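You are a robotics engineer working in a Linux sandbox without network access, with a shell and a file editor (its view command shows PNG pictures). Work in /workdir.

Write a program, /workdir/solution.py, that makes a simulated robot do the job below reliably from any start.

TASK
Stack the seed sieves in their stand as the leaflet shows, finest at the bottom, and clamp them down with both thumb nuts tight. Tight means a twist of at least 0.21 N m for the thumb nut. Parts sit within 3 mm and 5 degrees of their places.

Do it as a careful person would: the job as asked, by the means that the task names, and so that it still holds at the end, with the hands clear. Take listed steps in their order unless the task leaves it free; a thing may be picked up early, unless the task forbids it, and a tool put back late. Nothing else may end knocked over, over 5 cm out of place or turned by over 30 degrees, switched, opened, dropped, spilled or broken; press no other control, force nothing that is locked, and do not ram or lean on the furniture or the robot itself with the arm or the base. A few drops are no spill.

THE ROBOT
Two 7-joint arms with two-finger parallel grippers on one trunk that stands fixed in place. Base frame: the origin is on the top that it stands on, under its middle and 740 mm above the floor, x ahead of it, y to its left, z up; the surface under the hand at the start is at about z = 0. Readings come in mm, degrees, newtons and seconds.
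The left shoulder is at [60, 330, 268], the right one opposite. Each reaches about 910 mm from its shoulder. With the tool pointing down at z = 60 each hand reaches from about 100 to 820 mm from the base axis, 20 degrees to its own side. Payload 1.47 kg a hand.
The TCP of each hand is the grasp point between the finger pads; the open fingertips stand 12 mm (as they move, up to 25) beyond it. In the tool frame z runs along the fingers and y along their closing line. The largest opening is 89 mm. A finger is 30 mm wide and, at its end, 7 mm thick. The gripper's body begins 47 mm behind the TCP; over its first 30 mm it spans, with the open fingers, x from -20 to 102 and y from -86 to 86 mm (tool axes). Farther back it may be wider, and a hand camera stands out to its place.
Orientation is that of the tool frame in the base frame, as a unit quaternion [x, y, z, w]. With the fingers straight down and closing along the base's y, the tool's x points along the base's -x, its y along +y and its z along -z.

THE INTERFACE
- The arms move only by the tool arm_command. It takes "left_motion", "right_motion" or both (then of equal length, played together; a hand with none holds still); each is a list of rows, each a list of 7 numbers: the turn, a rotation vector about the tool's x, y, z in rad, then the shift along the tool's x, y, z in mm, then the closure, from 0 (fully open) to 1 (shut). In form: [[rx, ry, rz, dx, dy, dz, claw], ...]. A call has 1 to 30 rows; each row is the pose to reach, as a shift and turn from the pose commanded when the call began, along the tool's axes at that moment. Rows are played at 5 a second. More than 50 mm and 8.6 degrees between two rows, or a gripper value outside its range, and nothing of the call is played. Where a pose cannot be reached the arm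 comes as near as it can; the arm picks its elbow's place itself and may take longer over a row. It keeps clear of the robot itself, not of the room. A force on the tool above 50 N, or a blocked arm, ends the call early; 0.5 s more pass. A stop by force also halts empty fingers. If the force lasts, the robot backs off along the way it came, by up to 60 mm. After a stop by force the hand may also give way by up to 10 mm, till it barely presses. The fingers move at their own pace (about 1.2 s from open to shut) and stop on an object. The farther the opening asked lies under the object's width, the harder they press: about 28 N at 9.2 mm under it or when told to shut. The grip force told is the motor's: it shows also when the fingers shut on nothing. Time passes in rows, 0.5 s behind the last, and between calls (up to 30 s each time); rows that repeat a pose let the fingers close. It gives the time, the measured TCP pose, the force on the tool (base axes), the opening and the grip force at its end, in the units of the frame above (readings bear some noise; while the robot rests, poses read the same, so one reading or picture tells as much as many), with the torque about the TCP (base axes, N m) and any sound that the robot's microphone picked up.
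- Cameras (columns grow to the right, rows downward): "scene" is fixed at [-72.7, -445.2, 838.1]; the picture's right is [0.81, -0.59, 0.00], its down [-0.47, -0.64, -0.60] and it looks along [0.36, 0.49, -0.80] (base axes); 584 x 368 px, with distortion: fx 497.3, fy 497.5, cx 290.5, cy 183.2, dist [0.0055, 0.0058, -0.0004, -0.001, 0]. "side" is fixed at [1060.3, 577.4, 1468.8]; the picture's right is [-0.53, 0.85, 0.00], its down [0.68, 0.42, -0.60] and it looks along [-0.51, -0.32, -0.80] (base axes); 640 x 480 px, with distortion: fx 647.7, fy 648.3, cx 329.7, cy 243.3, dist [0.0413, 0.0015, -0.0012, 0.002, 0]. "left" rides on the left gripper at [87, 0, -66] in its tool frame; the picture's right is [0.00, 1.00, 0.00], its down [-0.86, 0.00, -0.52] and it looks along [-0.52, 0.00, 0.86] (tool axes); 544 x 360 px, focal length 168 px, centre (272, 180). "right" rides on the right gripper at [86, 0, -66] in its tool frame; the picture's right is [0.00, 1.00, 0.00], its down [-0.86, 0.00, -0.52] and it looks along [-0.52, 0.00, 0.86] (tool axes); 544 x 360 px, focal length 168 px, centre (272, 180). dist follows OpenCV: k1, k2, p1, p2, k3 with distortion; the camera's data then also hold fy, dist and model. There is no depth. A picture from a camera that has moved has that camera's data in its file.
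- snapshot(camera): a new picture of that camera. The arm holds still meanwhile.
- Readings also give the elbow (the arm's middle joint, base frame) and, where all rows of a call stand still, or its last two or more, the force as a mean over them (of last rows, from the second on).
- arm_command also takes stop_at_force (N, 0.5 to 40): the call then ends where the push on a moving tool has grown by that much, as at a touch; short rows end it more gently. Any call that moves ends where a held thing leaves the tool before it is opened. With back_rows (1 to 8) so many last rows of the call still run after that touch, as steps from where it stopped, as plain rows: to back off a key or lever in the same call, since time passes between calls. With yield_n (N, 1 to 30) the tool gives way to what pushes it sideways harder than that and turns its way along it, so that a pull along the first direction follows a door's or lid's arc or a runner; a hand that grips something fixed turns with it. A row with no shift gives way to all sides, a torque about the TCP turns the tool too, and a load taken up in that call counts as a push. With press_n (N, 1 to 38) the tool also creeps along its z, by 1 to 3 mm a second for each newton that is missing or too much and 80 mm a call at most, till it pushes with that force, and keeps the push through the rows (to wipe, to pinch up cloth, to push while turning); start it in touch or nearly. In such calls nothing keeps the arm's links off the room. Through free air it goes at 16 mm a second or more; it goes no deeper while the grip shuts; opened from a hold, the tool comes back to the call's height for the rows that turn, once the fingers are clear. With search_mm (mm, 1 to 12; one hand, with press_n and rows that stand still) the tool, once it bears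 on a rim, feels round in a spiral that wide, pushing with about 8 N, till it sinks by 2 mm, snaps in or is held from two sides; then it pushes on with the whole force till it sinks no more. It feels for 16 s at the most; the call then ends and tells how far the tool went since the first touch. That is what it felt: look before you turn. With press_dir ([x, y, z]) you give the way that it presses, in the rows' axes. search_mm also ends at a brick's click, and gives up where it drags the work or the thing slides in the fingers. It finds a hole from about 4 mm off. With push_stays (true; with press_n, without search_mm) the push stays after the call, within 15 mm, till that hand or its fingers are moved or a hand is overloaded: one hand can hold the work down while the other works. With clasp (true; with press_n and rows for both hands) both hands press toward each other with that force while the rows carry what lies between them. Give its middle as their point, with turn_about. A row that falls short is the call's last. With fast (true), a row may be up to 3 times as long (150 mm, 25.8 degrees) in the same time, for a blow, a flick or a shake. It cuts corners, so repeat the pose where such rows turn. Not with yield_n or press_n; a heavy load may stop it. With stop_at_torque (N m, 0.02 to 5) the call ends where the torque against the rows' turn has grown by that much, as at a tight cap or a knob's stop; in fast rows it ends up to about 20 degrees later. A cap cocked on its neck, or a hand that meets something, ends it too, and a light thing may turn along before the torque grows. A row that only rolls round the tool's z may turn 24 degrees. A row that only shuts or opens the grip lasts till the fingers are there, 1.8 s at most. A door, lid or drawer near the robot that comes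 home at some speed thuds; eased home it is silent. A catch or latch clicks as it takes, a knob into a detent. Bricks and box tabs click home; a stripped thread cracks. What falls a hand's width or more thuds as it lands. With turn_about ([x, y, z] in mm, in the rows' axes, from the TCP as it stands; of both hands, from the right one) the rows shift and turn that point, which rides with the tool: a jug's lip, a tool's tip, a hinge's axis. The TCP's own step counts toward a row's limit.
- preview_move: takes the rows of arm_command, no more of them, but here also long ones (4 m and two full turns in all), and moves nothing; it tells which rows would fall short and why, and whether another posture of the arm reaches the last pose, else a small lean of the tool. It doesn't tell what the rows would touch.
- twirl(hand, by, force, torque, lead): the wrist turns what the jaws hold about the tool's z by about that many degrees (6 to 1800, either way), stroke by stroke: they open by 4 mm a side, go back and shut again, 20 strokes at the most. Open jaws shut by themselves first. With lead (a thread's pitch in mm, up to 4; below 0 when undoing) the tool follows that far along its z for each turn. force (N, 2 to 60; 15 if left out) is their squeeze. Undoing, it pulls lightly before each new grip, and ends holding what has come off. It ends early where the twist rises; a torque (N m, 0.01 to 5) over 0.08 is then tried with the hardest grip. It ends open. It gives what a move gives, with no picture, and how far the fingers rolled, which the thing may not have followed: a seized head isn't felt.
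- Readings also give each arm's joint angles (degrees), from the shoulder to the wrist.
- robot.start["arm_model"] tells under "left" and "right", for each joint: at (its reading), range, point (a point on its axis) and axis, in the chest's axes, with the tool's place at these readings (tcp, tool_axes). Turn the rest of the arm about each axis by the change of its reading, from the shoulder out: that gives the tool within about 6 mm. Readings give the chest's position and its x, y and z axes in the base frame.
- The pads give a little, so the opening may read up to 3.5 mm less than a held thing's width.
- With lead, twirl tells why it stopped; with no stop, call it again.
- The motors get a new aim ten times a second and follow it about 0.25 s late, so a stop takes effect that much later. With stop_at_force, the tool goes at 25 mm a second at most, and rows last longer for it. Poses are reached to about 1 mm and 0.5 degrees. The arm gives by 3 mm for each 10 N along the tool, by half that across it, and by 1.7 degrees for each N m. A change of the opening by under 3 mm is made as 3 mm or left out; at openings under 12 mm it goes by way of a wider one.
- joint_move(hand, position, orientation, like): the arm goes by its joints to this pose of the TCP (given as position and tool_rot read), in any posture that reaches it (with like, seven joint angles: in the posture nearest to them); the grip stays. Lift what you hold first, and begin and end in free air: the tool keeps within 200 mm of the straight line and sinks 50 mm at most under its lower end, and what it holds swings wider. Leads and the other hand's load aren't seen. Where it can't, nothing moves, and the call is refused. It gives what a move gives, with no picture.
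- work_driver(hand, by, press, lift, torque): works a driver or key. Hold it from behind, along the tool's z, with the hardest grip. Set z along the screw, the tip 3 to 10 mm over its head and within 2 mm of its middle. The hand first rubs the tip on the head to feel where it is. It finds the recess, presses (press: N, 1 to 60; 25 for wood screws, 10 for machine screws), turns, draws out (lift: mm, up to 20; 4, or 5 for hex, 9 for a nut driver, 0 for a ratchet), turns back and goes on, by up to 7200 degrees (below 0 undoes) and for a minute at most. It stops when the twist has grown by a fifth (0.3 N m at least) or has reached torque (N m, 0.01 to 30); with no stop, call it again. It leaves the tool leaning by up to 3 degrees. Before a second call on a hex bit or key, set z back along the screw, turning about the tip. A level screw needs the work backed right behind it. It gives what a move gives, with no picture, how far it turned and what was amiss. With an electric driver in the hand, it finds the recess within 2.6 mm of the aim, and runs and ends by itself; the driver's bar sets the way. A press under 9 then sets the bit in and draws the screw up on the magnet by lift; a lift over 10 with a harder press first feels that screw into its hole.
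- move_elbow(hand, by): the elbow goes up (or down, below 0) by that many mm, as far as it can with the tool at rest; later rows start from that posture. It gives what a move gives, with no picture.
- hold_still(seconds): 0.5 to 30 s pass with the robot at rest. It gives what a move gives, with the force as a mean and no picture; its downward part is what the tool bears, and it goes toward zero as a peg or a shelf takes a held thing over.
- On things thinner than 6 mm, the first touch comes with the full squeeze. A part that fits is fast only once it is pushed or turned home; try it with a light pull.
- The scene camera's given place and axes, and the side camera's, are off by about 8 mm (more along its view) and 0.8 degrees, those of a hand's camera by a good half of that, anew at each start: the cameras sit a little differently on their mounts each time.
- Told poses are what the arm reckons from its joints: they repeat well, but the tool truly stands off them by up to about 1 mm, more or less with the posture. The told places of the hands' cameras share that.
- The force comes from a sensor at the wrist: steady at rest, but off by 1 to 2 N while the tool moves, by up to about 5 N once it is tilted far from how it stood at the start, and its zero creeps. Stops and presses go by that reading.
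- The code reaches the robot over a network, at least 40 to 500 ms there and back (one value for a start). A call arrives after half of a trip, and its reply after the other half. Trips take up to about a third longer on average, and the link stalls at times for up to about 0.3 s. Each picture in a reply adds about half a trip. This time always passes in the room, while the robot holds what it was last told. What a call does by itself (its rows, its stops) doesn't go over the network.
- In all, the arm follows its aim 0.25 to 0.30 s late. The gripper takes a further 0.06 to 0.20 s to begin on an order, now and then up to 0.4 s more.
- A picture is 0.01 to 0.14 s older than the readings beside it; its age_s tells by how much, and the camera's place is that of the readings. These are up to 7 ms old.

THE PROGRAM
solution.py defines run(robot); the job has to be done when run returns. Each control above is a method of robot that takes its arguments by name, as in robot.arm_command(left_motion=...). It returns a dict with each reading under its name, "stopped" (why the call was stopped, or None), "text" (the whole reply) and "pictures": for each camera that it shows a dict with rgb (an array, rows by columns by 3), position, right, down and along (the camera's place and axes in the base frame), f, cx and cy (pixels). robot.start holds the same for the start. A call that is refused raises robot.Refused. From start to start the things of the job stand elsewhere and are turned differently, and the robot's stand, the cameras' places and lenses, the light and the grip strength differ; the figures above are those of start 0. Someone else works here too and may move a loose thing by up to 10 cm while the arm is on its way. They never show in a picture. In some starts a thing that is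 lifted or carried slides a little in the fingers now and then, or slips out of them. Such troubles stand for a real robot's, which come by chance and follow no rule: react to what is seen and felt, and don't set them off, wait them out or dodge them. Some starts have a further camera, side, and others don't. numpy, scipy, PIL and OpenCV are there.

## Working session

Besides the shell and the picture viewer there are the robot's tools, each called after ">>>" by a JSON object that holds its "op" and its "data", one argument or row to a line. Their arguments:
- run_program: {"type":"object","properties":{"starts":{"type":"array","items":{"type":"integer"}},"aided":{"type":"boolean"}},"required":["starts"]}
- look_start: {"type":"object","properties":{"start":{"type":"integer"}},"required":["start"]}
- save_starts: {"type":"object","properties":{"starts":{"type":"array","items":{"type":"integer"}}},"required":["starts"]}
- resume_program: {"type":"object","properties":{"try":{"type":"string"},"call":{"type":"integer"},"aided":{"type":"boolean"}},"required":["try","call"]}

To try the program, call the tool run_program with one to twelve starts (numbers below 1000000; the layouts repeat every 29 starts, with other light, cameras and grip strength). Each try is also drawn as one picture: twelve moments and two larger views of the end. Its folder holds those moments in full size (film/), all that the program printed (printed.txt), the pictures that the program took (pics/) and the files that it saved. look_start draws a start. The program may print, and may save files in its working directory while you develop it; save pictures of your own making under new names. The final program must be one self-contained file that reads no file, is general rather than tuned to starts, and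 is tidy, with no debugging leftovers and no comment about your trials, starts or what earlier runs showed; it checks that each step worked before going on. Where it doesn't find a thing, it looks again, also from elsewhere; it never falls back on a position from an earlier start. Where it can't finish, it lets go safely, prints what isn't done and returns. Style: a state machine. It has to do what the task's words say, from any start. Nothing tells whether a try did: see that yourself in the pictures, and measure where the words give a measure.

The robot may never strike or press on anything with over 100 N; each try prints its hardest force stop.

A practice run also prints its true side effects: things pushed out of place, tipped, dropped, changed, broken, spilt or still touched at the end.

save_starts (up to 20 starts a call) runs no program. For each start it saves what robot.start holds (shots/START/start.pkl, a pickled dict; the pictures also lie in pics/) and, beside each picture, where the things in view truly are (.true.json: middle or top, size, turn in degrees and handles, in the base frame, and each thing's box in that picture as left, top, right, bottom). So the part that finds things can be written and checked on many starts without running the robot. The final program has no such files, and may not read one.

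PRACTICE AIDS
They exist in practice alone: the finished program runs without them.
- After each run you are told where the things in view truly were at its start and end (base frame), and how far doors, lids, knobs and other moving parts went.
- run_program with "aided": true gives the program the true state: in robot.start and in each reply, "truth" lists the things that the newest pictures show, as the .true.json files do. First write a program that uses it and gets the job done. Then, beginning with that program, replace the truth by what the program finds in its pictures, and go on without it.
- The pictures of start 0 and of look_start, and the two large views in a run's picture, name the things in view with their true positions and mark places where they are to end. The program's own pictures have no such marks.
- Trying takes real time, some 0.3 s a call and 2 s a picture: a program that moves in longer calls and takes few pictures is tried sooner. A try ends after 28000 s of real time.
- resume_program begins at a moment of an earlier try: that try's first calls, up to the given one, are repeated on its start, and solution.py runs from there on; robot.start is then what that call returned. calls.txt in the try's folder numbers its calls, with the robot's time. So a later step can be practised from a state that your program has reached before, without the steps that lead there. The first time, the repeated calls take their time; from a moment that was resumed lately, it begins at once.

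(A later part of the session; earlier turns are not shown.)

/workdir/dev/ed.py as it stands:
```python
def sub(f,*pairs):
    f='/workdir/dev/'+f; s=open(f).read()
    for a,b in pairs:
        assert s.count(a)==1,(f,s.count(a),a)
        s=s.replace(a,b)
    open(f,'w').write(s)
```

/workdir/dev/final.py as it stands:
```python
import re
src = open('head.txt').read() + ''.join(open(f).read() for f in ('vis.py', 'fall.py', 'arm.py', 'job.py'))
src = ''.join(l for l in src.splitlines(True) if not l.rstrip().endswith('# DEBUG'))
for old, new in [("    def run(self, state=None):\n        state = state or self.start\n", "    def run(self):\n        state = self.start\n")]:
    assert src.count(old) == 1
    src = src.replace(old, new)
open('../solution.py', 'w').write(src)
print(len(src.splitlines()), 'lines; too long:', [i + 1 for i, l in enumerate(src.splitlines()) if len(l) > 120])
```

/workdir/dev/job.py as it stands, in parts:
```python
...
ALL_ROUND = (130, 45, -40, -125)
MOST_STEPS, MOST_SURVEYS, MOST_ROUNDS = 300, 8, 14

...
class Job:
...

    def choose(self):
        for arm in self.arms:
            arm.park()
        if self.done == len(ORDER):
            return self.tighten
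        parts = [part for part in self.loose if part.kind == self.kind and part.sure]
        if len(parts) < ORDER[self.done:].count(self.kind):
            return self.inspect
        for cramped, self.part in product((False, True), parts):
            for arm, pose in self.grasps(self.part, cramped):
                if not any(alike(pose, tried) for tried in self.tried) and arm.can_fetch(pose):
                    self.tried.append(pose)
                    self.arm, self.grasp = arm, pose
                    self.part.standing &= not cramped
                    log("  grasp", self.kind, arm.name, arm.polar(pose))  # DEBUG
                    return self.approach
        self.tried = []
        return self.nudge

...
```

>>> {"op": "run_program", "data": {
  "starts": [65,70,61,62],
  "aided": true
}}

```text
start 65: the program ran to its end; ended at 1810 s after 886 calls; force stops 0; side effects: none; picture: runs/051_start65/film.png
truly, at the start (base frame, mm): catch pan middle [248.0, -401.0, 18.0], turned 104.0 degrees; blue seed sieve middle [350.0, 265.0, 18.0], turned 90.0 degrees; green seed sieve middle [454.0, -202.0, 18.0], turned 104.0 degrees; yellow seed sieve middle [396.0, 120.0, 18.0], turned 138.0 degrees; red seed sieve middle [340.0, -216.0, 18.0], turned 87.0 degrees; sieve lid middle [260.0, 107.0, 18.0], turned 101.0 degrees; clamp bar middle [183.0, -117.0, 7.0], turned 85.0 degrees; thumb nut middle [308.0, -306.0, 12.0], turned 105.0 degrees; thumb nut middle [424.0, 216.0, 12.0], turned 85.0 degrees; seed sieve leaflet middle [625.0, -148.0, 133.0], turned -93.0 degrees; sieve stand middle [370.0, -50.0, 100.0], turned -90.0 degrees
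truly, at the end (base frame, mm): catch pan middle [370.0, -50.0, 34.0], turned 150.0 degrees; blue seed sieve middle [370.0, -50.0, 64.0], turned 74.0 degrees; green seed sieve middle [371.0, -51.0, 94.0], turned 108.0 degrees; yellow seed sieve middle [371.0, -50.0, 124.0], turned 141.0 degrees; red seed sieve middle [371.0, -51.0, 154.0], turned 90.0 degrees; sieve lid middle [371.0, -51.0, 183.0], turned 121.0 degrees; clamp bar middle [370.0, -50.0, 183.0], turned 90.0 degrees; thumb nut middle [370.0, -107.0, 202.0], turned 14.0 degrees; thumb nut middle [370.0, 7.0, 202.0], turned -15.0 degrees
* nut plate True
* nut plate True
The sieves are stacked and both nuts are tight.
END 9 1809

start 70: the program ran to its end; ended at 1963 s after 1267 calls; force stops 0; side effects: none; picture: runs/051_start70/film.png
truly, at the start (base frame, mm): catch pan middle [217.0, -324.0, 18.0], turned -119.0 degrees; blue seed sieve middle [346.0, 367.0, 18.0], turned -118.0 degrees; green seed sieve middle [305.0, -104.0, 18.0], turned -95.0 degrees; yellow seed sieve middle [460.0, 230.0, 18.0], turned 113.0 degrees; red seed sieve middle [112.0, 32.0, 18.0], turned 2.0 degrees; sieve lid middle [205.0, 218.0, 18.0], turned -22.0 degrees; clamp bar middle [238.0, 78.0, 7.0], turned -70.0 degrees; thumb nut middle [353.0, -201.0, 12.0], turned 175.0 degrees; thumb nut middle [551.0, 274.0, 12.0], turned -114.0 degrees; sieve stand middle [370.0, 50.0, 100.0], turned -90.0 degrees; seed sieve leaflet middle [694.0, 49.0, 133.0], turned -89.0 degrees
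truly, at the end (base frame, mm): catch pan middle [371.0, 50.0, 34.0], turned -118.0 degrees; blue seed sieve middle [371.0, 50.0, 64.0], turned -153.0 degrees; green seed sieve middle [371.0, 50.0, 94.0], turned -116.0 degrees; yellow seed sieve middle [371.0, 49.0, 124.0], turned 96.0 degrees; red seed sieve middle [370.0, 50.0, 154.0], turned 52.0 degrees; sieve lid middle [370.0, 50.0, 183.0], turned -78.0 degrees; clamp bar middle [370.0, 49.0, 183.0], turned -90.0 degrees; thumb nut middle [370.0, -7.0, 202.0], turned 60.0 degrees; thumb nut middle [356.0, 268.0, 16.0], turned 33.0 degrees
* nut plate True
* nut plate True
approach (nut): the left arm fell short
nudge (nut): there is no room to grasp the part
approach (nut): the left arm fell short
nudge (nut): there is no room to grasp the part
Not done: nut, tightening the nuts.
END 8 1962

start 61: the program ran to its end; ended at 1675 s after 927 calls; force stops 0; side effects: none; picture: runs/051_start61/film.png
truly, at the start (base frame, mm): catch pan middle [220.0, -173.0, 18.0], turned -81.0 degrees; blue seed sieve middle [290.0, 356.0, 18.0], turned -2.0 degrees; green seed sieve middle [517.0, -107.0, 18.0], turned 88.0 degrees; yellow seed sieve middle [539.0, 47.0, 18.0], turned -118.0 degrees; red seed sieve middle [347.0, -154.0, 18.0], turned -15.0 degrees; sieve lid middle [207.0, 193.0, 18.0], turned 57.0 degrees; clamp bar middle [204.0, -17.0, 7.0], turned 102.0 degrees; thumb nut middle [443.0, -265.0, 12.0], turned 162.0 degrees; thumb nut middle [525.0, 213.0, 12.0], turned 62.0 degrees; sieve stand middle [370.0, 0.0, 100.0], turned -90.0 degrees; seed sieve leaflet middle [717.0, 27.0, 133.0], turned -92.0 degrees
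truly, at the end (base frame, mm): catch pan middle [370.0, -1.0, 34.0], turned -95.0 degrees; blue seed sieve middle [370.0, 0.0, 64.0], turned -36.0 degrees; green seed sieve middle [370.0, 0.0, 94.0], turned 92.0 degrees; yellow seed sieve middle [371.0, 1.0, 124.0], turned -116.0 degrees; red seed sieve middle [370.0, 1.0, 154.0], turned -11.0 degrees; sieve lid middle [370.0, 0.0, 183.0], turned 71.0 degrees; clamp bar middle [370.0, 1.0, 183.0], turned 90.0 degrees; thumb nut middle [370.0, -57.0, 202.0], turned 17.0 degrees; thumb nut middle [370.0, 57.0, 202.0], turned -19.0 degrees
* nut plate True
* nut plate True
The sieves are stacked and both nuts are tight.
END 9 1675

start 62: the program ran to its end; ended at 1477 s after 844 calls; force stops 0; side effects: none; picture: runs/051_start62/film.png
truly, at the start (base frame, mm): catch pan middle [481.0, -235.0, 18.0], turned 175.0 degrees; blue seed sieve middle [305.0, 309.0, 18.0], turned -78.0 degrees; green seed sieve middle [418.0, -73.0, 18.0], turned -104.0 degrees; yellow seed sieve middle [417.0, 251.0, 18.0], turned -90.0 degrees; red seed sieve middle [193.0, -100.0, 18.0], turned 89.0 degrees; sieve lid middle [481.0, 382.0, 18.0], turned -148.0 degrees; clamp bar middle [203.0, 119.0, 7.0], turned -178.0 degrees; thumb nut middle [394.0, -155.0, 12.0], turned 81.0 degrees; thumb nut middle [513.0, 288.0, 12.0], turned -75.0 degrees; sieve stand middle [370.0, 100.0, 100.0], turned -90.0 degrees; seed sieve leaflet middle [674.0, 207.0, 133.0], turned -83.0 degrees
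truly, at the end (base frame, mm): catch pan middle [370.0, 100.0, 34.0], turned -167.0 degrees; blue seed sieve middle [371.0, 100.0, 64.0], turned -100.0 degrees; green seed sieve middle [371.0, 100.0, 94.0], turned -112.0 degrees; yellow seed sieve middle [371.0, 100.0, 124.0], turned -94.0 degrees; red seed sieve middle [371.0, 100.0, 154.0], turned 57.0 degrees; sieve lid middle [371.0, 100.0, 183.0], turned 178.0 degrees; clamp bar middle [370.0, 100.0, 183.0], turned 90.0 degrees; thumb nut middle [370.0, 43.0, 202.0], turned -33.0 degrees; thumb nut middle [370.0, 157.0, 202.0], turned 101.0 degrees
* nut plate True
* nut plate True
move_aside (nut): the right arm fell short
The sieves are stacked and both nuts are tight.
END 9 1476
```

```bash
cd /workdir/runs; show(){ n=$(grep -n "MISHAP nut" $1/log.txt | tail -1 | cut -d: -f1); tail -n +$n $1/log.txt | grep -v "snap [0-9]*" | grep -v -e "  found" -e "  held" -e "  seen" -e "  stand" -e "spots" | cut -c1-420 | head -$2; }; show 051_start70 70; echo; grep -h -B6 -A3 TROUBLE 051_start62/log.txt | cut -c1-400; for r in 051_start6*; do echo $r; grep -A14 "DOWN" $r/log.txt | grep -e " T " | cut -c1-200; grep -e SIDE -e "grasp nut" -e "lying" $r/log.txt | cut -c1-120; done
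```

```text
1198.8 c716 MISHAP nut plate True
1198.8 c716 == move_aside nut
1202.2 c719   set down 0.16 -30 -12 300 -45 31.70
1220.1 c726   set down 59.75 None -12 300 -45 31.70
1238.7 c732 == survey nut
1260.9 c744 == choose nut
1266.3 c746 == inspect nut
1298.1 c767   lying [381.3 285.9  15.3] [-82.8 -56.0   0.5] 0.91 [100.0   0.0]
1298.1 c767 == choose nut
1303.5 c770   grasp nut left [ -8.5 312.7  34.4  51.5   0.0  -0.0]
1303.5 c770 == approach nut
1314.3 c777 == take nut
1316.3 c778 == move_aside nut
1318.5 c779 SIDE 90 12
1318.5 c779 PUT [292.8  73.7   0.0] [274.9  74.2   0.0] [-50.0 334.1   0.0 -50.4  50.0  -0.0]
1330.4 c782 DOWN [275.2  73.7  27.7]
1336.0 c785       T b nut [370.0, -7.0, 202.0] y60.0 t0 [190.0, 213.0] | b nut [294.0, 72.0, 16.0] y-179.0 t90 [-5.0, 37.0]
1336.0 c786 == recover nut
1341.8 c789 == survey nut
1418.7 c829 == choose nut
1423.6 c831 == inspect nut
1442.9 c847   lying [294.2  71.0  -0.0] [ -2.1   0.2 100.0] 0.77 [50.0  0.0]
1442.9 c847 == choose nut
1447.7 c859   grasp nut left [-49.3 341.7  33.4 -49.3  45.0  -0.0]
1447.7 c859 == approach nut
1453.2 c860    ! arm_command left hand out of reach, approached as far as the arm can: row 18 (row 18: the arm would meet the robot's body; short by 7.0 mm and 1.0 degrees)
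1453.2 c860   TROUBLE the left arm fell short
1453.2 c860 == recover nut
1459.0 c863 == survey nut
1536.3 c903 == choose nut
1541.2 c905 == inspect nut
1560.5 c921   lying [294.3  83.6  14.8] [   0.2 -100.0    1.2] 0.72 [41.7  0.0]
1560.5 c921 == choose nut
1565.4 c951 == nudge nut
1565.4 c955   TROUBLE there is no room to grasp the part
1565.4 c955 == recover nut
1573.2 c958 == survey nut
1649.4 c998 == choose nut
1654.5 c1000 == inspect nut
1673.7 c1016   lying [293.7  83.8  15.2] [   1.3 -100.0    0.6] 0.72 [45.8  0.0]
1673.7 c1016 == choose nut
1678.6 c1054   grasp nut left [-49.0 341.4  32.3 -49.0  45.0  -0.0]
1678.6 c1054 == approach nut
1689.8 c1057    ! arm_command left hand out of reach, approached as far as the arm can: row 6 (row 6: the arm would meet the robot's body; short by 37.0 mm and 0.0 degrees)
1689.8 c1057   TROUBLE the left arm fell short
1689.8 c1057 == recover nut
1699.3 c1062 == survey nut
1777.3 c1102 == choose nut
1782.2 c1104 == inspect nut
1801.5 c1120   lying [293.9  83.6  14.8] [   0.8 -100.0    0.9] 0.72 [54.2  0.0]
1801.5 c1120 == choose nut
1806.5 c1154 == nudge nut
1806.5 c1158   TROUBLE there is no room to grasp the part
1806.5 c1158 == recover nut
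1814.5 c1161 == survey nut
1891.0 c1201 == choose nut
1895.9 c1203 == inspect nut
1915.3 c1219   lying [294.1  83.6  14.6] [   0.5 -100.0    0.4] 0.74 [41.7 33.3]
1915.3 c1219 == choose nut
1920.1 c1247   grasp nut left [-49.0 341.7  31.6 -49.0  45.0  -0.0]
1920.1 c1247 == approach nut
1938.1 c1255 == take nut
1940.3 c1256 == move_aside nut
1945.0 c1259   set down 0 None -12 300 -45 22.70
1959.2 c1265 == survey nut
1959.2 c1265 == give_up nut

1083.6 c643    snap 146 truth [396.0, -133.0, 16.0] y164.0 t90 
1083.6 c643 == take nut
1085.7 c644 == move_aside nut
1087.9 c645 SIDE 90 12
1087.9 c645 PUT [293.4  74.0   0.0] [275.5  73.6   0.0] [-61.9 457.5   0.0 -61.7  50.0  -0.0]
1092.2 c646    ! arm_command right hand out of reach, approached as far as the arm can: row 10 (row 10: the arm would meet the robot's body; short by 29.0 mm and 4.0 degrees)
1092.2 c646   TROUBLE the right arm fell short
1092.2 c646 == recover nut
1093.8 c647 == move_aside nut
1095.8 c649   set down 0 None -60 300 -90 22.80
051_start61
 486.2 c301       T b nut [397.0, -102.0, 15.0] y-90.0 t90 [-4.0, 35.0] | b nut [525.0, 213.0, 12.0] y62.0 t0 [0.0, 23.0]
1103.0 c626       T b nut [446.0, -24.0, 16.0] y180.0 t90 [-3.0, 35.0] | b nut [370.0, 57.0, 202.0] y-19.0 t0 [190.0, 213.0]
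 332.4 c220   grasp nut right [ -9.6 388.0  30.0  32.4   0.0  -0.0]
 448.2 c283   lying [ 471.0 -219.2   15.7] [-53.8 -84.3   0.0] 0.93 [100.0  41.7]
 454.0 c286   grasp nut right [-14.5 413.7  34.7 -44.5   0.0  -0.0]
 468.6 c295 SIDE 180 12
 540.6 c335   lying [386.6 -99.6  15.5] [ 99.4 -10.5  -1.8] 0.79 [50.0  0.0]
 545.9 c338   grasp nut left [-14.1 479.3  30.0  27.9   0.0  -0.0]
 741.8 c432   grasp nut right [ -32.4  400.4   31.0 -122.4  -15.0   -0.0]
 825.3 c479   lying [ 359.1 -204.8   16.0] [ 93.1 -36.5   1.4] 0.95 [50.0 45.8]
 830.4 c482   grasp nut right [-21.0 334.5  32.2 -42.5  -0.0  -0.0]
 943.0 c541   lying [ 378.3 -225.1   -0.1] [  0.9  -0.8 100.0] 1.05 [50.0  0.0]
 948.4 c544   grasp nut right [-18.2 335.1  30.0  29.8   0.0  -0.0]
1067.5 c608   lying [ 396.2 -234.2   15.3] [-90.9  41.5   2.6] 0.95 [100.0  41.7]
1072.9 c611   grasp nut right [-16.6 337.3  34.6  43.4   0.0  -0.0]
1088.5 c620 SIDE -90 12
1211.2 c688   lying [453.5 -37.6  15.9] [-51.2  85.9   1.2] 0.66 [50.0 54.2]
1216.6 c691   grasp nut right [-36.9 503.1  31.8 -36.9 -15.0  -0.0]
1310.5 c743   lying [ 432.8 -248.3   15.6] [55.6 83.1 -1.0] 0.95 [100.0  41.7]
1316.1 c746   grasp nut right [-13.8 391.9  31.4  42.4   0.0   0.0]
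1429.6 c806   lying [ 459.0 -234.4    0.1] [  1.3  -0.5 100.0] 1.07 [50.0  0.0]
1435.3 c809   grasp nut right [-13.5 410.3  30.0  28.5   0.0  -0.0]
051_start62
 470.8 c302       T b nut [394.0, -155.0, 12.0] y81.0 t0 [0.0, 23.0] | b nut [457.0, 122.0, 16.0] y179.0 t90 [-4.0, 36.0]
 327.5 c224   grasp nut left [ -5.4 454.0  30.0  30.6   0.0  -0.0]
 437.4 c284   lying [404.5 323.5  15.3] [-75.4  65.7   2.0] 0.92 [75.0 41.7]
 442.8 c287   grasp nut left [ -0.5 332.7  34.5 -50.5   0.0  -0.0]
 456.7 c296 SIDE -90 12
 532.6 c341   lying [456.2 125.8   2.6] [-5.0 -0.1 99.9] 0.68 [ 0.0 50.0]
 538.3 c344   grasp nut left [-27.0 449.4  33.0 -27.0 -15.0  -0.0]
 580.1 c373   lying [446.2 121.1  11.1] [69.4 38.2 61.1] 0.61 [50.0  0.0]
 585.9 c376   grasp nut left [-26.6 449.1  34.4 -59.5 -22.1   3.7]
 678.9 c428   lying [391.1 340.9   7.6] [-76.9   8.0  63.5] 0.83 [50.0  0.0]
 684.3 c431   grasp nut left [  2.1 320.5  32.5   8.1   0.0   0.0]
 770.8 c481   lying [383.9 351.8  -0.4] [ 3.9 -0.2 99.9] 1.08 [50.0  0.0]
 776.2 c484   grasp nut left [  3.9 324.6  30.0  27.9   0.0  -0.0]
 968.2 c577   grasp nut right [-27.9 375.9  30.0  32.1   0.0  -0.0]
1068.1 c633   lying [ 398.6 -122.3   15.4] [-30.7 -95.1   2.3] 0.90 [91.7 45.8]
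1073.3 c636   grasp nut right [-31.0 385.4  34.7 -51.0   0.0  -0.0]
1087.9 c645 SIDE 90 12
1161.1 c685   lying [226.3 -66.4  15.4] [-49.9 -86.7   1.9] 0.97 [72.9  0.0]
1165.9 c688   grasp nut right [-57.6 297.7  31.7   2.4   0.0   0.0]
1266.1 c743   lying [213.2 -80.5  -0.1] [  0.8  -0.5 100.0] 1.04 [50.0  0.0]
1270.9 c746   grasp nut right [-58.4 292.8  30.0  31.6   0.0  -0.0]
051_start65
 542.2 c294       T b nut [308.0, -306.0, 12.0] y105.0 t0 [0.0, 23.0] | b nut [374.0, 71.0, 16.0] y-92.0 t90 [-5.0, 37.0]
1210.0 c608       T b nut [370.0, -107.0, 202.0] y14.0 t0 [190.0, 213.0] | b nut [373.0, 51.0, 16.0] y-92.0 t90 [-2.0, 34.0]
 386.4 c221   grasp nut left [-17.3 381.0  30.0  30.7   0.0  -0.0]
 499.8 c276   lying [426.7 171.4  14.8] [-44.0  89.8   1.1] 0.95 [79.2 41.7]
 505.6 c279   grasp nut left [-22.9 387.9  33.9 -52.9   0.0  -0.0]
 522.7 c288 SIDE 0 9
 605.5 c328   lying [362.5  70.7  15.3] [100.0   0.0  -0.8] 0.88 [50.0  4.2]
 611.2 c331   grasp nut right [ -5.9 250.1  30.0  30.1   0.0  -0.0]
 829.4 c423   grasp nut left [-39.1 397.9  34.2  20.9   0.0  -0.0]
 920.9 c469   lying [359.5 157.5  15.2] [46.5 88.5  0.7] 0.94 [62.5 20.8]
 926.5 c472   grasp nut left [-27.6 345.4  31.3  90.1   0.0   0.0]
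1046.1 c529   lying [352.7 185.6  -0.2] [  0.8  -0.4 100.0] 1.07 [50.0  0.0]
1051.5 c532   grasp nut left [-26.3 326.3  30.0  27.7   0.0  -0.0]
1167.2 c589   lying [326.6 150.2  15.5] [47.0 88.2  0.8] 0.94 [58.3 20.8]
1172.6 c592   grasp nut left [-32.0 315.6  34.6  -2.0   0.0  -0.0]
1192.0 c602 SIDE 0 9
1335.0 c670   lying [362.3  49.5  15.3] [100.0   2.1   1.5] 0.70 [50.0  0.0]
1340.6 c673   grasp nut right [-51.5 504.0  31.3  38.5 -15.0  -0.0]
1447.0 c724   lying [ 322.3 -294.2   16.1] [ 83.4 -55.2  -0.8] 0.96 [100.0  41.7]
1452.6 c727   grasp nut right [ -5.9 275.4  32.0 -39.3   0.0   0.0]
1578.7 c785   lying [ 371.9 -319.1    0.1] [  0.3   0.3 100.0] 1.07 [50.0  0.0]
1584.4 c788   grasp nut right [ -2.0 312.1  30.0  28.0   0.0  -0.0]
```

```bash
cd /workdir/dev && python3 - <<'E'
from ed import sub
sub('job.py',
('''                    self.part.standing &= not cramped
''','''                    self.part.standing = self.part.standing and not cramped
'''),
('''    def choose(self):
''','''    def choose(self):
        """Picks the next part and a grasp for it. A part that has to be pinched out is handled as a fallen one."""
'''),
('MOST_STEPS, MOST_SURVEYS, MOST_ROUNDS = 300, 8, 14','MOST_STEPS, MOST_SURVEYS, MOST_ROUNDS = 300, 10, 14'))
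E
python3 final.py && cp ../solution.py final_v3.py && cp job.py old/job_v3.py && python3 -m py_compile ../solution.py && (python3 -m pyflakes ../solution.py 2>&1 | head); grep -n -i -e "debug" -e "log(" -e "truth" -e "open(" ../solution.py; diff final_v2.py final_v3.py | grep -c '^[<>]'; md5sum ../solution.py
```

```text
1401 lines; too long: []
python3.13: No module named pyflakes
74:# Colours as log(R/G), log(B/G) against the wood of the bench.
123:        hue = np.log(soft[..., [0, 2]] / soft[..., 1:2])
90
497450ef596a15cfb59e791e60da64dd  ../solution.py
```

>>> {"op": "run_program", "data": {
  "starts": [77,78,79,80,81,82,83,84,85,86,87,88]
}}

```text
start 77: the program ran to its end; ended at 1165 s after 551 calls; force stops 0; side effects: none; picture: runs/052_start77/film.png
truly, at the start (base frame, mm): catch pan middle [422.0, -277.0, 18.0], turned 59.0 degrees; blue seed sieve middle [331.0, 292.0, 18.0], turned -129.0 degrees; green seed sieve middle [350.0, -136.0, 18.0], turned -65.0 degrees; yellow seed sieve middle [497.0, 133.0, 18.0], turned -99.0 degrees; red seed sieve middle [186.0, -9.0, 18.0], turned -92.0 degrees; sieve lid middle [103.0, 179.0, 18.0], turned -68.0 degrees; clamp bar middle [521.0, -84.0, 7.0], turned 65.0 degrees; thumb nut middle [149.0, -159.0, 12.0], turned 138.0 degrees; thumb nut middle [370.0, 193.0, 12.0], turned -82.0 degrees; sieve stand middle [370.0, 50.0, 100.0], turned -90.0 degrees; seed sieve leaflet middle [687.0, 51.0, 133.0], turned -88.0 degrees
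truly, at the end (base frame, mm): catch pan middle [370.0, 50.0, 34.0], turned 82.0 degrees; blue seed sieve middle [370.0, 51.0, 64.0], turned -151.0 degrees; green seed sieve middle [370.0, 50.0, 94.0], turned -73.0 degrees; yellow seed sieve middle [371.0, 50.0, 123.0], turned -121.0 degrees; red seed sieve middle [371.0, 50.0, 153.0], turned -130.0 degrees; sieve lid middle [370.0, 51.0, 183.0], turned 5.0 degrees; clamp bar middle [370.0, 50.0, 182.0], turned 90.0 degrees; thumb nut middle [370.0, -7.0, 201.0], turned 177.0 degrees; thumb nut middle [370.0, 107.0, 201.0], turned 156.0 degrees
The sieves are stacked and both nuts are tight.

start 78: the program ran to its end; ended at 970 s after 507 calls; force stops 0; side effects: none; picture: runs/052_start78/film.png
truly, at the start (base frame, mm): catch pan middle [502.0, -305.0, 18.0], turned 119.0 degrees; blue seed sieve middle [400.0, 300.0, 18.0], turned 79.0 degrees; green seed sieve middle [506.0, -142.0, 18.0], turned -141.0 degrees; yellow seed sieve middle [365.0, 167.0, 18.0], turned -57.0 degrees; red seed sieve middle [207.0, -153.0, 18.0], turned -92.0 degrees; sieve lid middle [234.0, 128.0, 18.0], turned -101.0 degrees; clamp bar middle [178.0, -8.0, 7.0], turned -56.0 degrees; thumb nut middle [241.0, -345.0, 12.0], turned 126.0 degrees; thumb nut middle [458.0, 184.0, 12.0], turned 107.0 degrees; sieve stand middle [370.0, -50.0, 100.0], turned -90.0 degrees; seed sieve leaflet middle [688.0, -36.0, 133.0], turned -94.0 degrees
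truly, at the end (base frame, mm): catch pan middle [370.0, -51.0, 34.0], turned 147.0 degrees; blue seed sieve middle [370.0, -50.0, 64.0], turned 56.0 degrees; green seed sieve middle [370.0, -50.0, 94.0], turned -137.0 degrees; yellow seed sieve middle [370.0, -50.0, 124.0], turned -67.0 degrees; red seed sieve middle [369.0, -50.0, 154.0], turned -112.0 degrees; sieve lid middle [370.0, -50.0, 183.0], turned -81.0 degrees; clamp bar middle [370.0, -50.0, 183.0], turned -90.0 degrees; thumb nut middle [369.0, -107.0, 202.0], turned 164.0 degrees; thumb nut middle [370.0, 7.0, 200.0], turned 29.0 degrees
The sieves are stacked and both nuts are tight.

start 79: the program ran to its end; ended at 1007 s after 543 calls; force stops 0; side effects: none; picture: runs/052_start79/film.png
truly, at the start (base frame, mm): catch pan middle [285.0, -458.0, 18.0], turned 66.0 degrees; blue seed sieve middle [148.0, 173.0, 18.0], turned 154.0 degrees; green seed sieve middle [386.0, -299.0, 18.0], turned -111.0 degrees; yellow seed sieve middle [444.0, 134.0, 18.0], turned 105.0 degrees; red seed sieve middle [265.0, -289.0, 18.0], turned -66.0 degrees; sieve lid middle [158.0, 41.0, 18.0], turned 171.0 degrees; clamp bar middle [137.0, -70.0, 7.0], turned -156.0 degrees; thumb nut middle [150.0, -166.0, 12.0], turned -151.0 degrees; thumb nut middle [311.0, 60.0, 12.0], turned 117.0 degrees; sieve stand middle [320.0, -100.0, 100.0], turned -90.0 degrees; seed sieve leaflet middle [628.0, -95.0, 133.0], turned -97.0 degrees
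truly, at the end (base frame, mm): catch pan middle [320.0, -100.0, 34.0], turned 124.0 degrees; blue seed sieve middle [320.0, -100.0, 64.0], turned -142.0 degrees; green seed sieve middle [320.0, -100.0, 94.0], turned -88.0 degrees; yellow seed sieve middle [320.0, -100.0, 123.0], turned 101.0 degrees; red seed sieve middle [320.0, -99.0, 153.0], turned -50.0 degrees; sieve lid middle [320.0, -100.0, 183.0], turned -144.0 degrees; clamp bar middle [319.0, -99.0, 182.0], turned -90.0 degrees; thumb nut middle [320.0, -157.0, 201.0], turned -157.0 degrees; thumb nut middle [320.0, -43.0, 201.0], turned 105.0 degrees
The sieves are stacked and both nuts are tight.

start 80: the program ran to its end; ended at 1000 s after 504 calls; force stops 0; side effects: none; picture: runs/052_start80/film.png
truly, at the start (base frame, mm): catch pan middle [441.0, -273.0, 18.0], turned 83.0 degrees; blue seed sieve middle [165.0, 179.0, 18.0], turned -47.0 degrees; green seed sieve middle [506.0, -128.0, 18.0], turned -94.0 degrees; yellow seed sieve middle [440.0, 161.0, 18.0], turned -124.0 degrees; red seed sieve middle [196.0, -261.0, 18.0], turned -171.0 degrees; sieve lid middle [497.0, 372.0, 18.0], turned 104.0 degrees; clamp bar middle [152.0, -14.0, 7.0], turned -108.0 degrees; thumb nut middle [282.0, -239.0, 12.0], turned -94.0 degrees; thumb nut middle [324.0, 187.0, 12.0], turned 38.0 degrees; sieve stand middle [370.0, 0.0, 100.0], turned -90.0 degrees; seed sieve leaflet middle [702.0, -61.0, 133.0], turned -88.0 degrees
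truly, at the end (base frame, mm): catch pan middle [370.0, 0.0, 34.0], turned 104.0 degrees; blue seed sieve middle [370.0, 0.0, 64.0], turned 10.0 degrees; green seed sieve middle [370.0, 0.0, 94.0], turned -90.0 degrees; yellow seed sieve middle [371.0, 0.0, 123.0], turned -129.0 degrees; red seed sieve middle [371.0, 0.0, 153.0], turned -156.0 degrees; sieve lid middle [370.0, 0.0, 183.0], turned 70.0 degrees; clamp bar middle [370.0, 0.0, 182.0], turned -90.0 degrees; thumb nut middle [370.0, -57.0, 201.0], turned -136.0 degrees; thumb nut middle [370.0, 57.0, 201.0], turned 131.0 degrees
The sieves are stacked and both nuts are tight.

start 81: the program ran to its end; ended at 931 s after 487 calls; force stops 0; side effects: none; picture: runs/052_start81/film.png
truly, at the start (base frame, mm): catch pan middle [436.0, -324.0, 18.0], turned -97.0 degrees; blue seed sieve middle [268.0, 297.0, 18.0], turned -125.0 degrees; green seed sieve middle [479.0, -164.0, 18.0], turned 161.0 degrees; yellow seed sieve middle [422.0, 181.0, 18.0], turned -149.0 degrees; red seed sieve middle [297.0, -194.0, 18.0], turned -101.0 degrees; sieve lid middle [271.0, 157.0, 18.0], turned -57.0 degrees; clamp bar middle [158.0, -21.0, 7.0], turned -124.0 degrees; thumb nut middle [198.0, -351.0, 12.0], turned 174.0 degrees; thumb nut middle [404.0, 301.0, 12.0], turned 84.0 degrees; seed sieve leaflet middle [667.0, 69.0, 133.0], turned -84.0 degrees; sieve stand middle [370.0, 0.0, 100.0], turned -90.0 degrees
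truly, at the end (base frame, mm): catch pan middle [371.0, 0.0, 34.0], turned -70.0 degrees; blue seed sieve middle [370.0, 0.0, 64.0], turned -140.0 degrees; green seed sieve middle [370.0, 0.0, 94.0], turned 166.0 degrees; yellow seed sieve middle [371.0, 0.0, 124.0], turned -153.0 degrees; red seed sieve middle [370.0, 0.0, 153.0], turned -102.0 degrees; sieve lid middle [369.0, 0.0, 183.0], turned -43.0 degrees; clamp bar middle [370.0, 0.0, 182.0], turned -90.0 degrees; thumb nut middle [370.0, -57.0, 201.0], turned -113.0 degrees; thumb nut middle [370.0, 57.0, 201.0], turned 73.0 degrees
The sieves are stacked and both nuts are tight.

start 82: the program ran to its end; ended at 1125 s after 513 calls; force stops 0; side effects: none; picture: runs/052_start82/film.png
truly, at the start (base frame, mm): catch pan middle [414.0, -292.0, 18.0], turned 101.0 degrees; blue seed sieve middle [247.0, 436.0, 18.0], turned -44.0 degrees; green seed sieve middle [434.0, -130.0, 18.0], turned 99.0 degrees; yellow seed sieve middle [328.0, 217.0, 18.0], turned -54.0 degrees; red seed sieve middle [153.0, -94.0, 18.0], turned -99.0 degrees; sieve lid middle [155.0, 27.0, 18.0], turned -73.0 degrees; clamp bar middle [100.0, 203.0, 7.0], turned -46.0 degrees; thumb nut middle [224.0, -293.0, 12.0], turned 167.0 degrees; thumb nut middle [352.0, 327.0, 12.0], turned 114.0 degrees; sieve stand middle [320.0, 50.0, 100.0], turned -90.0 degrees; seed sieve leaflet middle [617.0, 51.0, 133.0], turned -96.0 degrees
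truly, at the end (base frame, mm): catch pan middle [320.0, 49.0, 34.0], turned 123.0 degrees; blue seed sieve middle [320.0, 49.0, 64.0], turned -102.0 degrees; green seed sieve middle [321.0, 49.0, 94.0], turned 98.0 degrees; yellow seed sieve middle [321.0, 49.0, 124.0], turned -58.0 degrees; red seed sieve middle [321.0, 49.0, 153.0], turned -137.0 degrees; sieve lid middle [321.0, 49.0, 183.0], turned -25.0 degrees; clamp bar middle [320.0, 50.0, 182.0], turned -90.0 degrees; thumb nut middle [320.0, -7.0, 201.0], turned -141.0 degrees; thumb nut middle [320.0, 107.0, 201.0], turned 71.0 degrees
The sieves are stacked and both nuts are tight.

start 83: the program ran to its end; ended at 1317 s after 682 calls; force stops 0; side effects: none; picture: runs/052_start83/film.png
truly, at the start (base frame, mm): catch pan middle [414.0, -387.0, 18.0], turned 92.0 degrees; blue seed sieve middle [200.0, 264.0, 18.0], turned 9.0 degrees; green seed sieve middle [374.0, -251.0, 18.0], turned 93.0 degrees; yellow seed sieve middle [425.0, 129.0, 18.0], turned 168.0 degrees; red seed sieve middle [179.0, -191.0, 18.0], turned 87.0 degrees; sieve lid middle [297.0, 119.0, 18.0], turned 22.0 degrees; clamp bar middle [156.0, 35.0, 7.0], turned -145.0 degrees; thumb nut middle [278.0, -253.0, 12.0], turned -81.0 degrees; thumb nut middle [304.0, 249.0, 12.0], turned -150.0 degrees; seed sieve leaflet middle [645.0, 73.0, 133.0], turned -92.0 degrees; sieve stand middle [320.0, -50.0, 100.0], turned -90.0 degrees
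truly, at the end (base frame, mm): catch pan middle [320.0, -51.0, 34.0], turned 122.0 degrees; blue seed sieve middle [321.0, -50.0, 64.0], turned 35.0 degrees; green seed sieve middle [321.0, -50.0, 94.0], turned 105.0 degrees; yellow seed sieve middle [320.0, -50.0, 123.0], turned 171.0 degrees; red seed sieve middle [321.0, -50.0, 153.0], turned 35.0 degrees; sieve lid middle [321.0, -51.0, 183.0], turned 21.0 degrees; clamp bar middle [320.0, -50.0, 182.0], turned -90.0 degrees; thumb nut middle [320.0, -107.0, 201.0], turned -6.0 degrees; thumb nut middle [320.0, 7.0, 201.0], turned -164.0 degrees
take (bar): stopped in row 6 (left hand): the held thing left the tool; the commanded pose is now the measured one
The sieves are stacked and both nuts are tight.

start 84: the program ran to its end; ended at 1069 s after 497 calls; force stops 0; side effects: none; picture: runs/052_start84/film.png
truly, at the start (base frame, mm): catch pan middle [461.0, -298.0, 18.0], turned 105.0 degrees; blue seed sieve middle [250.0, 335.0, 18.0], turned -80.0 degrees; green seed sieve middle [341.0, -173.0, 18.0], turned -39.0 degrees; yellow seed sieve middle [468.0, 217.0, 18.0], turned -170.0 degrees; red seed sieve middle [217.0, -96.0, 18.0], turned -25.0 degrees; sieve lid middle [349.0, 164.0, 18.0], turned 92.0 degrees; clamp bar middle [511.0, -77.0, 7.0], turned 78.0 degrees; thumb nut middle [311.0, -278.0, 12.0], turned 57.0 degrees; thumb nut middle [372.0, 255.0, 12.0], turned -10.0 degrees; sieve stand middle [370.0, 0.0, 100.0], turned -90.0 degrees; seed sieve leaflet middle [682.0, 15.0, 133.0], turned -88.0 degrees
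truly, at the end (base frame, mm): catch pan middle [371.0, 0.0, 34.0], turned 126.0 degrees; blue seed sieve middle [370.0, 0.0, 64.0], turned -121.0 degrees; green seed sieve middle [370.0, 0.0, 94.0], turned -36.0 degrees; yellow seed sieve middle [370.0, 0.0, 124.0], turned 167.0 degrees; red seed sieve middle [370.0, -1.0, 153.0], turned -52.0 degrees; sieve lid middle [370.0, -1.0, 183.0], turned 88.0 degrees; clamp bar middle [370.0, 0.0, 182.0], turned 90.0 degrees; thumb nut middle [370.0, -57.0, 201.0], turned 36.0 degrees; thumb nut middle [370.0, 57.0, 201.0], turned 91.0 degrees
The sieves are stacked and both nuts are tight.

start 85: the program ran to its end; ended at 990 s after 467 calls; force stops 0; side effects: none; picture: runs/052_start85/film.png
truly, at the start (base frame, mm): catch pan middle [403.0, -212.0, 18.0], turned 17.0 degrees; blue seed sieve middle [401.0, 433.0, 18.0], turned 49.0 degrees; green seed sieve middle [476.0, -82.0, 18.0], turned 94.0 degrees; yellow seed sieve middle [504.0, 222.0, 18.0], turned 175.0 degrees; red seed sieve middle [176.0, -76.0, 18.0], turned -48.0 degrees; sieve lid middle [237.0, 230.0, 18.0], turned -74.0 degrees; clamp bar middle [167.0, 55.0, 7.0], turned 150.0 degrees; thumb nut middle [310.0, -135.0, 12.0], turned -3.0 degrees; thumb nut middle [333.0, 264.0, 12.0], turned -24.0 degrees; sieve stand middle [370.0, 100.0, 100.0], turned -90.0 degrees; seed sieve leaflet middle [694.0, 56.0, 133.0], turned -80.0 degrees
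truly, at the end (base frame, mm): catch pan middle [370.0, 100.0, 34.0], turned 27.0 degrees; blue seed sieve middle [370.0, 100.0, 64.0], turned 3.0 degrees; green seed sieve middle [371.0, 99.0, 94.0], turned 92.0 degrees; yellow seed sieve middle [371.0, 99.0, 123.0], turned 153.0 degrees; red seed sieve middle [371.0, 100.0, 153.0], turned -86.0 degrees; sieve lid middle [371.0, 100.0, 183.0], turned -71.0 degrees; clamp bar middle [370.0, 100.0, 182.0], turned 90.0 degrees; thumb nut middle [370.0, 43.0, 201.0], turned -59.0 degrees; thumb nut middle [370.0, 157.0, 201.0], turned 86.0 degrees
The sieves are stacked and both nuts are tight.

start 86: the program ran to its end; ended at 1022 s after 528 calls; force stops 0; side effects: none; picture: runs/052_start86/film.png
truly, at the start (base frame, mm): catch pan middle [407.0, -246.0, 18.0], turned -99.0 degrees; blue seed sieve middle [233.0, 356.0, 18.0], turned -105.0 degrees; green seed sieve middle [514.0, -61.0, 18.0], turned -3.0 degrees; yellow seed sieve middle [521.0, 97.0, 18.0], turned 4.0 degrees; red seed sieve middle [163.0, -25.0, 18.0], turned -106.0 degrees; sieve lid middle [580.0, 282.0, 18.0], turned 104.0 degrees; clamp bar middle [238.0, 148.0, 7.0], turned 119.0 degrees; thumb nut middle [193.0, -211.0, 12.0], turned -4.0 degrees; thumb nut middle [392.0, 216.0, 12.0], turned 106.0 degrees; sieve stand middle [370.0, 50.0, 100.0], turned -90.0 degrees; seed sieve leaflet middle [712.0, -9.0, 133.0], turned -85.0 degrees
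truly, at the end (base frame, mm): catch pan middle [370.0, 50.0, 34.0], turned -83.0 degrees; blue seed sieve middle [371.0, 50.0, 64.0], turned -153.0 degrees; green seed sieve middle [370.0, 50.0, 94.0], turned -4.0 degrees; yellow seed sieve middle [370.0, 49.0, 123.0], turned 1.0 degrees; red seed sieve middle [370.0, 49.0, 153.0], turned -150.0 degrees; sieve lid middle [370.0, 50.0, 183.0], turned 70.0 degrees; clamp bar middle [370.0, 50.0, 182.0], turned 90.0 degrees; thumb nut middle [370.0, -7.0, 201.0], turned -12.0 degrees; thumb nut middle [370.0, 107.0, 201.0], turned 102.0 degrees
approach (nut): the left arm fell short
The sieves are stacked and both nuts are tight.

start 87: the program ran to its end; ended at 1188 s after 580 calls; force stops 0; side effects: none; picture: runs/052_start87/film.png
truly, at the start (base frame, mm): catch pan middle [223.0, -302.0, 18.0], turned 163.0 degrees; blue seed sieve middle [220.0, 357.0, 18.0], turned -31.0 degrees; green seed sieve middle [411.0, -99.0, 18.0], turned -44.0 degrees; yellow seed sieve middle [446.0, 312.0, 18.0], turned 69.0 degrees; red seed sieve middle [272.0, -130.0, 18.0], turned -56.0 degrees; sieve lid middle [143.0, 189.0, 18.0], turned 20.0 degrees; clamp bar middle [381.0, 50.0, 7.0], turned -84.0 degrees; thumb nut middle [55.0, -126.0, 12.0], turned 141.0 degrees; thumb nut middle [359.0, 356.0, 12.0], turned -163.0 degrees; seed sieve leaflet middle [604.0, 22.0, 133.0], turned -94.0 degrees; sieve stand middle [270.0, 50.0, 100.0], turned -90.0 degrees
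truly, at the end (base frame, mm): catch pan middle [269.0, 50.0, 34.0], turned -103.0 degrees; blue seed sieve middle [270.0, 50.0, 64.0], turned -34.0 degrees; green seed sieve middle [270.0, 51.0, 94.0], turned 5.0 degrees; yellow seed sieve middle [270.0, 51.0, 123.0], turned 40.0 degrees; red seed sieve middle [270.0, 50.0, 153.0], turned -6.0 degrees; sieve lid middle [270.0, 50.0, 183.0], turned 75.0 degrees; clamp bar middle [269.0, 50.0, 182.0], turned -90.0 degrees; thumb nut middle [270.0, -7.0, 201.0], turned 135.0 degrees; thumb nut middle [270.0, 107.0, 201.0], turned 159.0 degrees
take (bar): stopped in row 6 (left hand): the held thing left the tool; the commanded pose is now the measured one
The sieves are stacked and both nuts are tight.

start 88: the program ran to its end; ended at 921 s after 555 calls; force stops 0; side effects: none; picture: runs/052_start88/film.png
truly, at the start (base frame, mm): catch pan middle [339.0, -347.0, 18.0], turned 89.0 degrees; blue seed sieve middle [233.0, 282.0, 18.0], turned 46.0 degrees; green seed sieve middle [357.0, -150.0, 18.0], turned 79.0 degrees; yellow seed sieve middle [426.0, 235.0, 18.0], turned -20.0 degrees; red seed sieve middle [106.0, -84.0, 18.0], turned 44.0 degrees; sieve lid middle [454.0, 69.0, 18.0], turned 177.0 degrees; clamp bar middle [125.0, 100.0, 7.0], turned 145.0 degrees; thumb nut middle [81.0, -220.0, 12.0], turned 147.0 degrees; thumb nut middle [343.0, 400.0, 12.0], turned 41.0 degrees; sieve stand middle [320.0, 50.0, 100.0], turned -90.0 degrees; seed sieve leaflet middle [632.0, 18.0, 133.0], turned -96.0 degrees
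truly, at the end (base frame, mm): catch pan middle [320.0, 50.0, 34.0], turned 121.0 degrees; blue seed sieve middle [320.0, 50.0, 64.0], turned 26.0 degrees; green seed sieve middle [320.0, 50.0, 94.0], turned 81.0 degrees; yellow seed sieve middle [321.0, 51.0, 124.0], turned -36.0 degrees; red seed sieve middle [321.0, 51.0, 153.0], turned -5.0 degrees; sieve lid middle [320.0, 50.0, 183.0], turned -177.0 degrees; clamp bar middle [320.0, 50.0, 182.0], turned 90.0 degrees; thumb nut middle [320.0, -7.0, 201.0], turned 135.0 degrees; thumb nut middle [320.0, 107.0, 201.0], turned 4.0 degrees
The sieves are stacked and both nuts are tight.
```

View /workdir/runs/052_start78/film.png

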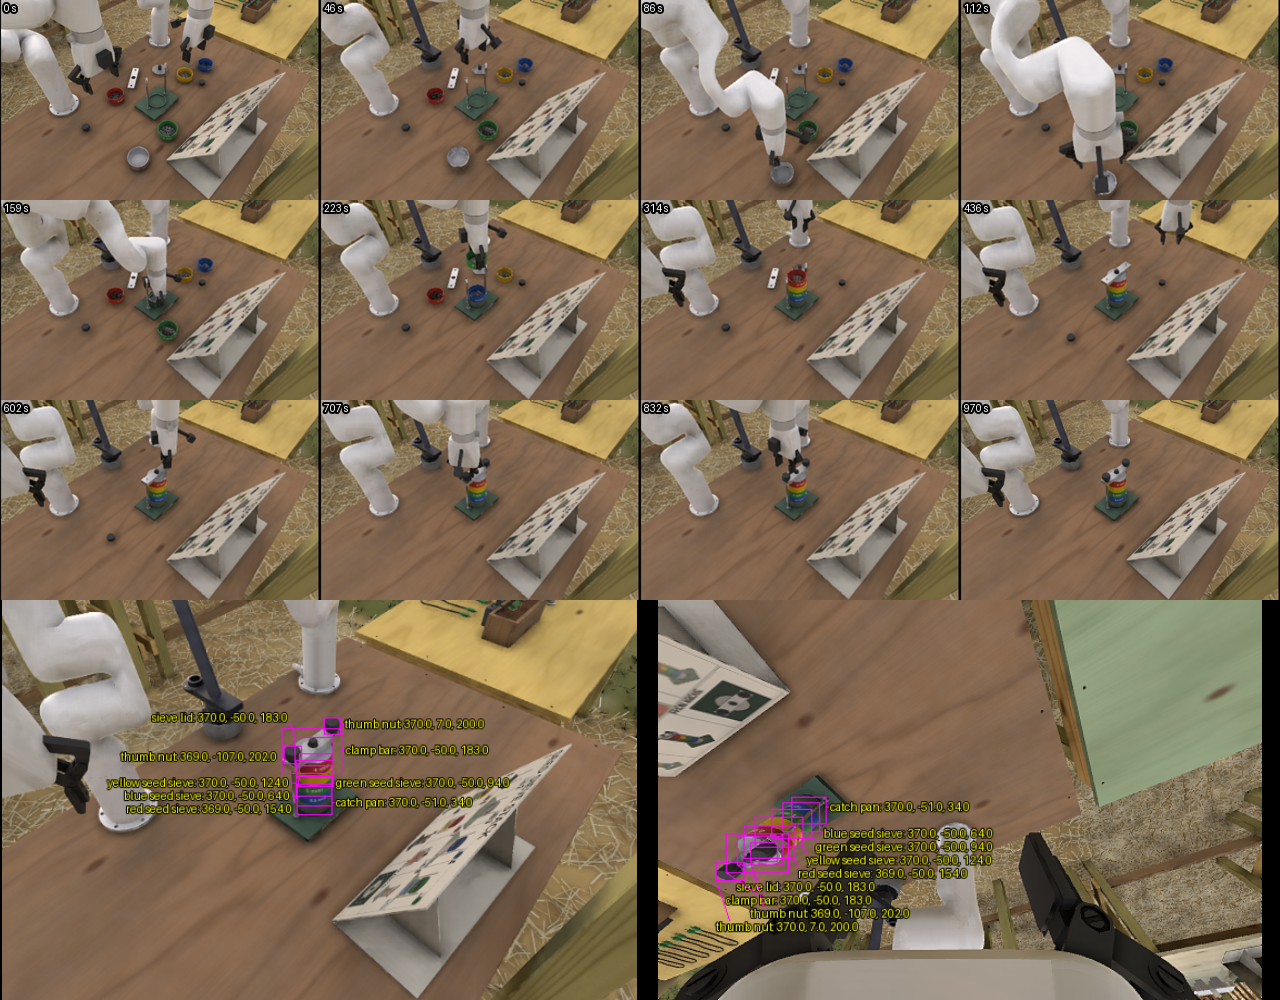

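```bash
cd /workdir/dev; cat probe_tail.py; tail -42 ../runs/052_start78/calls.txt | grep -n twirl; tail -2 ../runs/052_start78/calls.txt; grep -c twirl ../runs/052_start*/calls.txt; grep -h "left the tool" ../runs/03[089]*/printed.txt ../runs/043*/printed.txt | cut -c1-60
```

```text
class _R:
    def __init__(s, robot):
        s.r = robot
        s.start = dict(robot.start, pictures={h: robot.snapshot(camera=h)["pictures"][h] for h in ("left", "right")})
    def __getattr__(s, n):
        return getattr(s.r, n)


def run(robot):
    job = Job(_R(robot))
    truth = lambda cam="scene": robot.snapshot(camera=cam)["truth"]
    things = truth()
    print([(t["name"][-7:], t["centre"], t["tilt"], t.get("foot_top_z")) for t in things if any(k in t["name"] for k in ("bar", "lid", "red", "nut"))])
    stand = [t for t in things if "pan" in t["name"]][0]
    job.stand = Pose([*stand["centre"][:2], 0], spin(-90))
    job.done, job.part = len(ORDER), Part("nut", Pose([0, 0, 0]))
    for _ in range(2):
        job.use(job.nearest_arm(job.place(0)))
        arm = job.arm
        arm.park()
        arm.claw = 1 - 54 / 89
        arm.travel(job.askew(job.place(TRAVEL + 10).p, -90 * arm.side))
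        grasp = job.askew(job.place(SEAT["nut"] + 30).p, -90 * arm.side)
        arm.settle(backed(grasp, 25), 0.7)
        arm.feel(grasp, 6, 3)
        zero = arm.reading[arm.name + "_torque"][2]
        arm.jaws(0)
        out = []
        for _ in range(9):
            nut = min([t for t in truth(arm.name) if "nut" in t["name"]], key=lambda t: np.linalg.norm(t["centre"] - arm.pose.p))
            out.append(f"{arm.reading[arm.name + '_torque'][2] - zero:.2f}<{nut['yaw']:.0f}>")
            arm.play([arm.pose.moved([0, 0, 0, 0, 0, 1.0])] * 2)
        print(nut["centre"], " ".join(out))
        job.let_go()
        arm.park()
        job.rods.reverse()
7:472 866.3 s twirl
17:482 896.6 s twirl
27:492 932.0 s twirl
37:502 962.4 s twirl
506 967.1 s arm_command
507 969.6 s joint_move
../runs/052_start77/calls.txt:3
../runs/052_start78/calls.txt:4
../runs/052_start79/calls.txt:3
../runs/052_start80/calls.txt:3
../runs/052_start81/calls.txt:3
../runs/052_start82/calls.txt:3
../runs/052_start83/calls.txt:3
../runs/052_start84/calls.txt:3
../runs/052_start85/calls.txt:3
../runs/052_start86/calls.txt:3
../runs/052_start87/calls.txt:3
../runs/052_start88/calls.txt:3
take (pan): stopped in row 5 (right hand): the held thing le
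take (pan): stopped in row 8 (right hand): the held thing le
take (pan): stopped in row 7 (right hand): the held thing le
take (pan): stopped in row 5 (right hand): the held thing le
carry (blue): stopped in row 9 (left hand): the held thing l
move_aside (blue): stopped in row 4 (right hand): the held t
carry (nut): stopped in row 8 (left hand): the held thing le
carry (blue): stopped in row 6 (left hand): the held thing l
take (lid): stopped in row 7 (left hand): the held thing lef
move_aside (nut): stopped in row 5 (right hand): the held th
carry (blue): stopped in row 5 (left hand): the held thing l
take (bar): stopped in row 4 (left hand): the held thing lef
carry (blue): stopped in row 4 (left hand): the held thing l
carry (nut): stopped in row 6 (right hand): the held thing l
carry (green): stopped in row 4 (right hand): the held thing
take (lid): stopped in row 6 (left hand): the held thing lef
```

```bash
cd /workdir/dev; cat final_v3.py probe_tail.py > ../solution.py
```

```text
(no output)
```

>>> {"op": "resume_program", "data": {
  "try": "052_start78",
  "call": 507,
  "aided": true
}}

```text
start 78: the program ran to its end; ended at 1034 s after 59 calls; force stops 0; side effects: none; picture: runs/053_start78/film.png
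truly, at the start (base frame, mm): catch pan middle [502.0, -305.0, 18.0], turned 119.0 degrees; blue seed sieve middle [400.0, 300.0, 18.0], turned 79.0 degrees; green seed sieve middle [506.0, -142.0, 18.0], turned -141.0 degrees; yellow seed sieve middle [365.0, 167.0, 18.0], turned -57.0 degrees; red seed sieve middle [207.0, -153.0, 18.0], turned -92.0 degrees; sieve lid middle [234.0, 128.0, 18.0], turned -101.0 degrees; clamp bar middle [178.0, -8.0, 7.0], turned -56.0 degrees; thumb nut middle [241.0, -345.0, 12.0], turned 126.0 degrees; thumb nut middle [458.0, 184.0, 12.0], turned 107.0 degrees; sieve stand middle [370.0, -50.0, 100.0], turned -90.0 degrees; seed sieve leaflet middle [688.0, -36.0, 133.0], turned -94.0 degrees
truly, at the end (base frame, mm): catch pan middle [369.0, -51.0, 34.0], turned 147.0 degrees; blue seed sieve middle [370.0, -50.0, 64.0], turned 56.0 degrees; green seed sieve middle [370.0, -51.0, 94.0], turned -137.0 degrees; yellow seed sieve middle [370.0, -50.0, 124.0], turned -67.0 degrees; red seed sieve middle [369.0, -50.0, 154.0], turned -112.0 degrees; sieve lid middle [369.0, -50.0, 183.0], turned -82.0 degrees; clamp bar middle [370.0, -50.0, 183.0], turned -90.0 degrees; thumb nut middle [369.0, -107.0, 202.0], turned 162.0 degrees; thumb nut middle [370.0, 7.0, 200.0], turned 27.0 degrees
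[('d sieve', [369.0, -50.0, 154.0], 1, [135.0, 172.0]), ('eve lid', [370.0, -50.0, 183.0], 1, [165.0, 201.0]), ('amp bar', [370.0, -50.0, 183.0], 1, [174.0, 191.0]), ('umb nut', [369.0, -107.0, 202.0], 0, [191.0, 214.0]), ('umb nut', [370.0, 7.0, 200.0], 0, [189.0, 212.0])]
[369.0, -107.0, 202.0] 0.04<164> 0.10<164> 0.27<164> 0.35<164> 0.42<164> 0.44<163> 0.47<163> 0.51<163> 0.53<162>
[370.0, 7.0, 200.0] 0.03<28> 0.11<28> 0.22<27> 0.25<27> 0.26<27> 0.20<27> 0.23<27> 0.22<27> 0.21<27>
```

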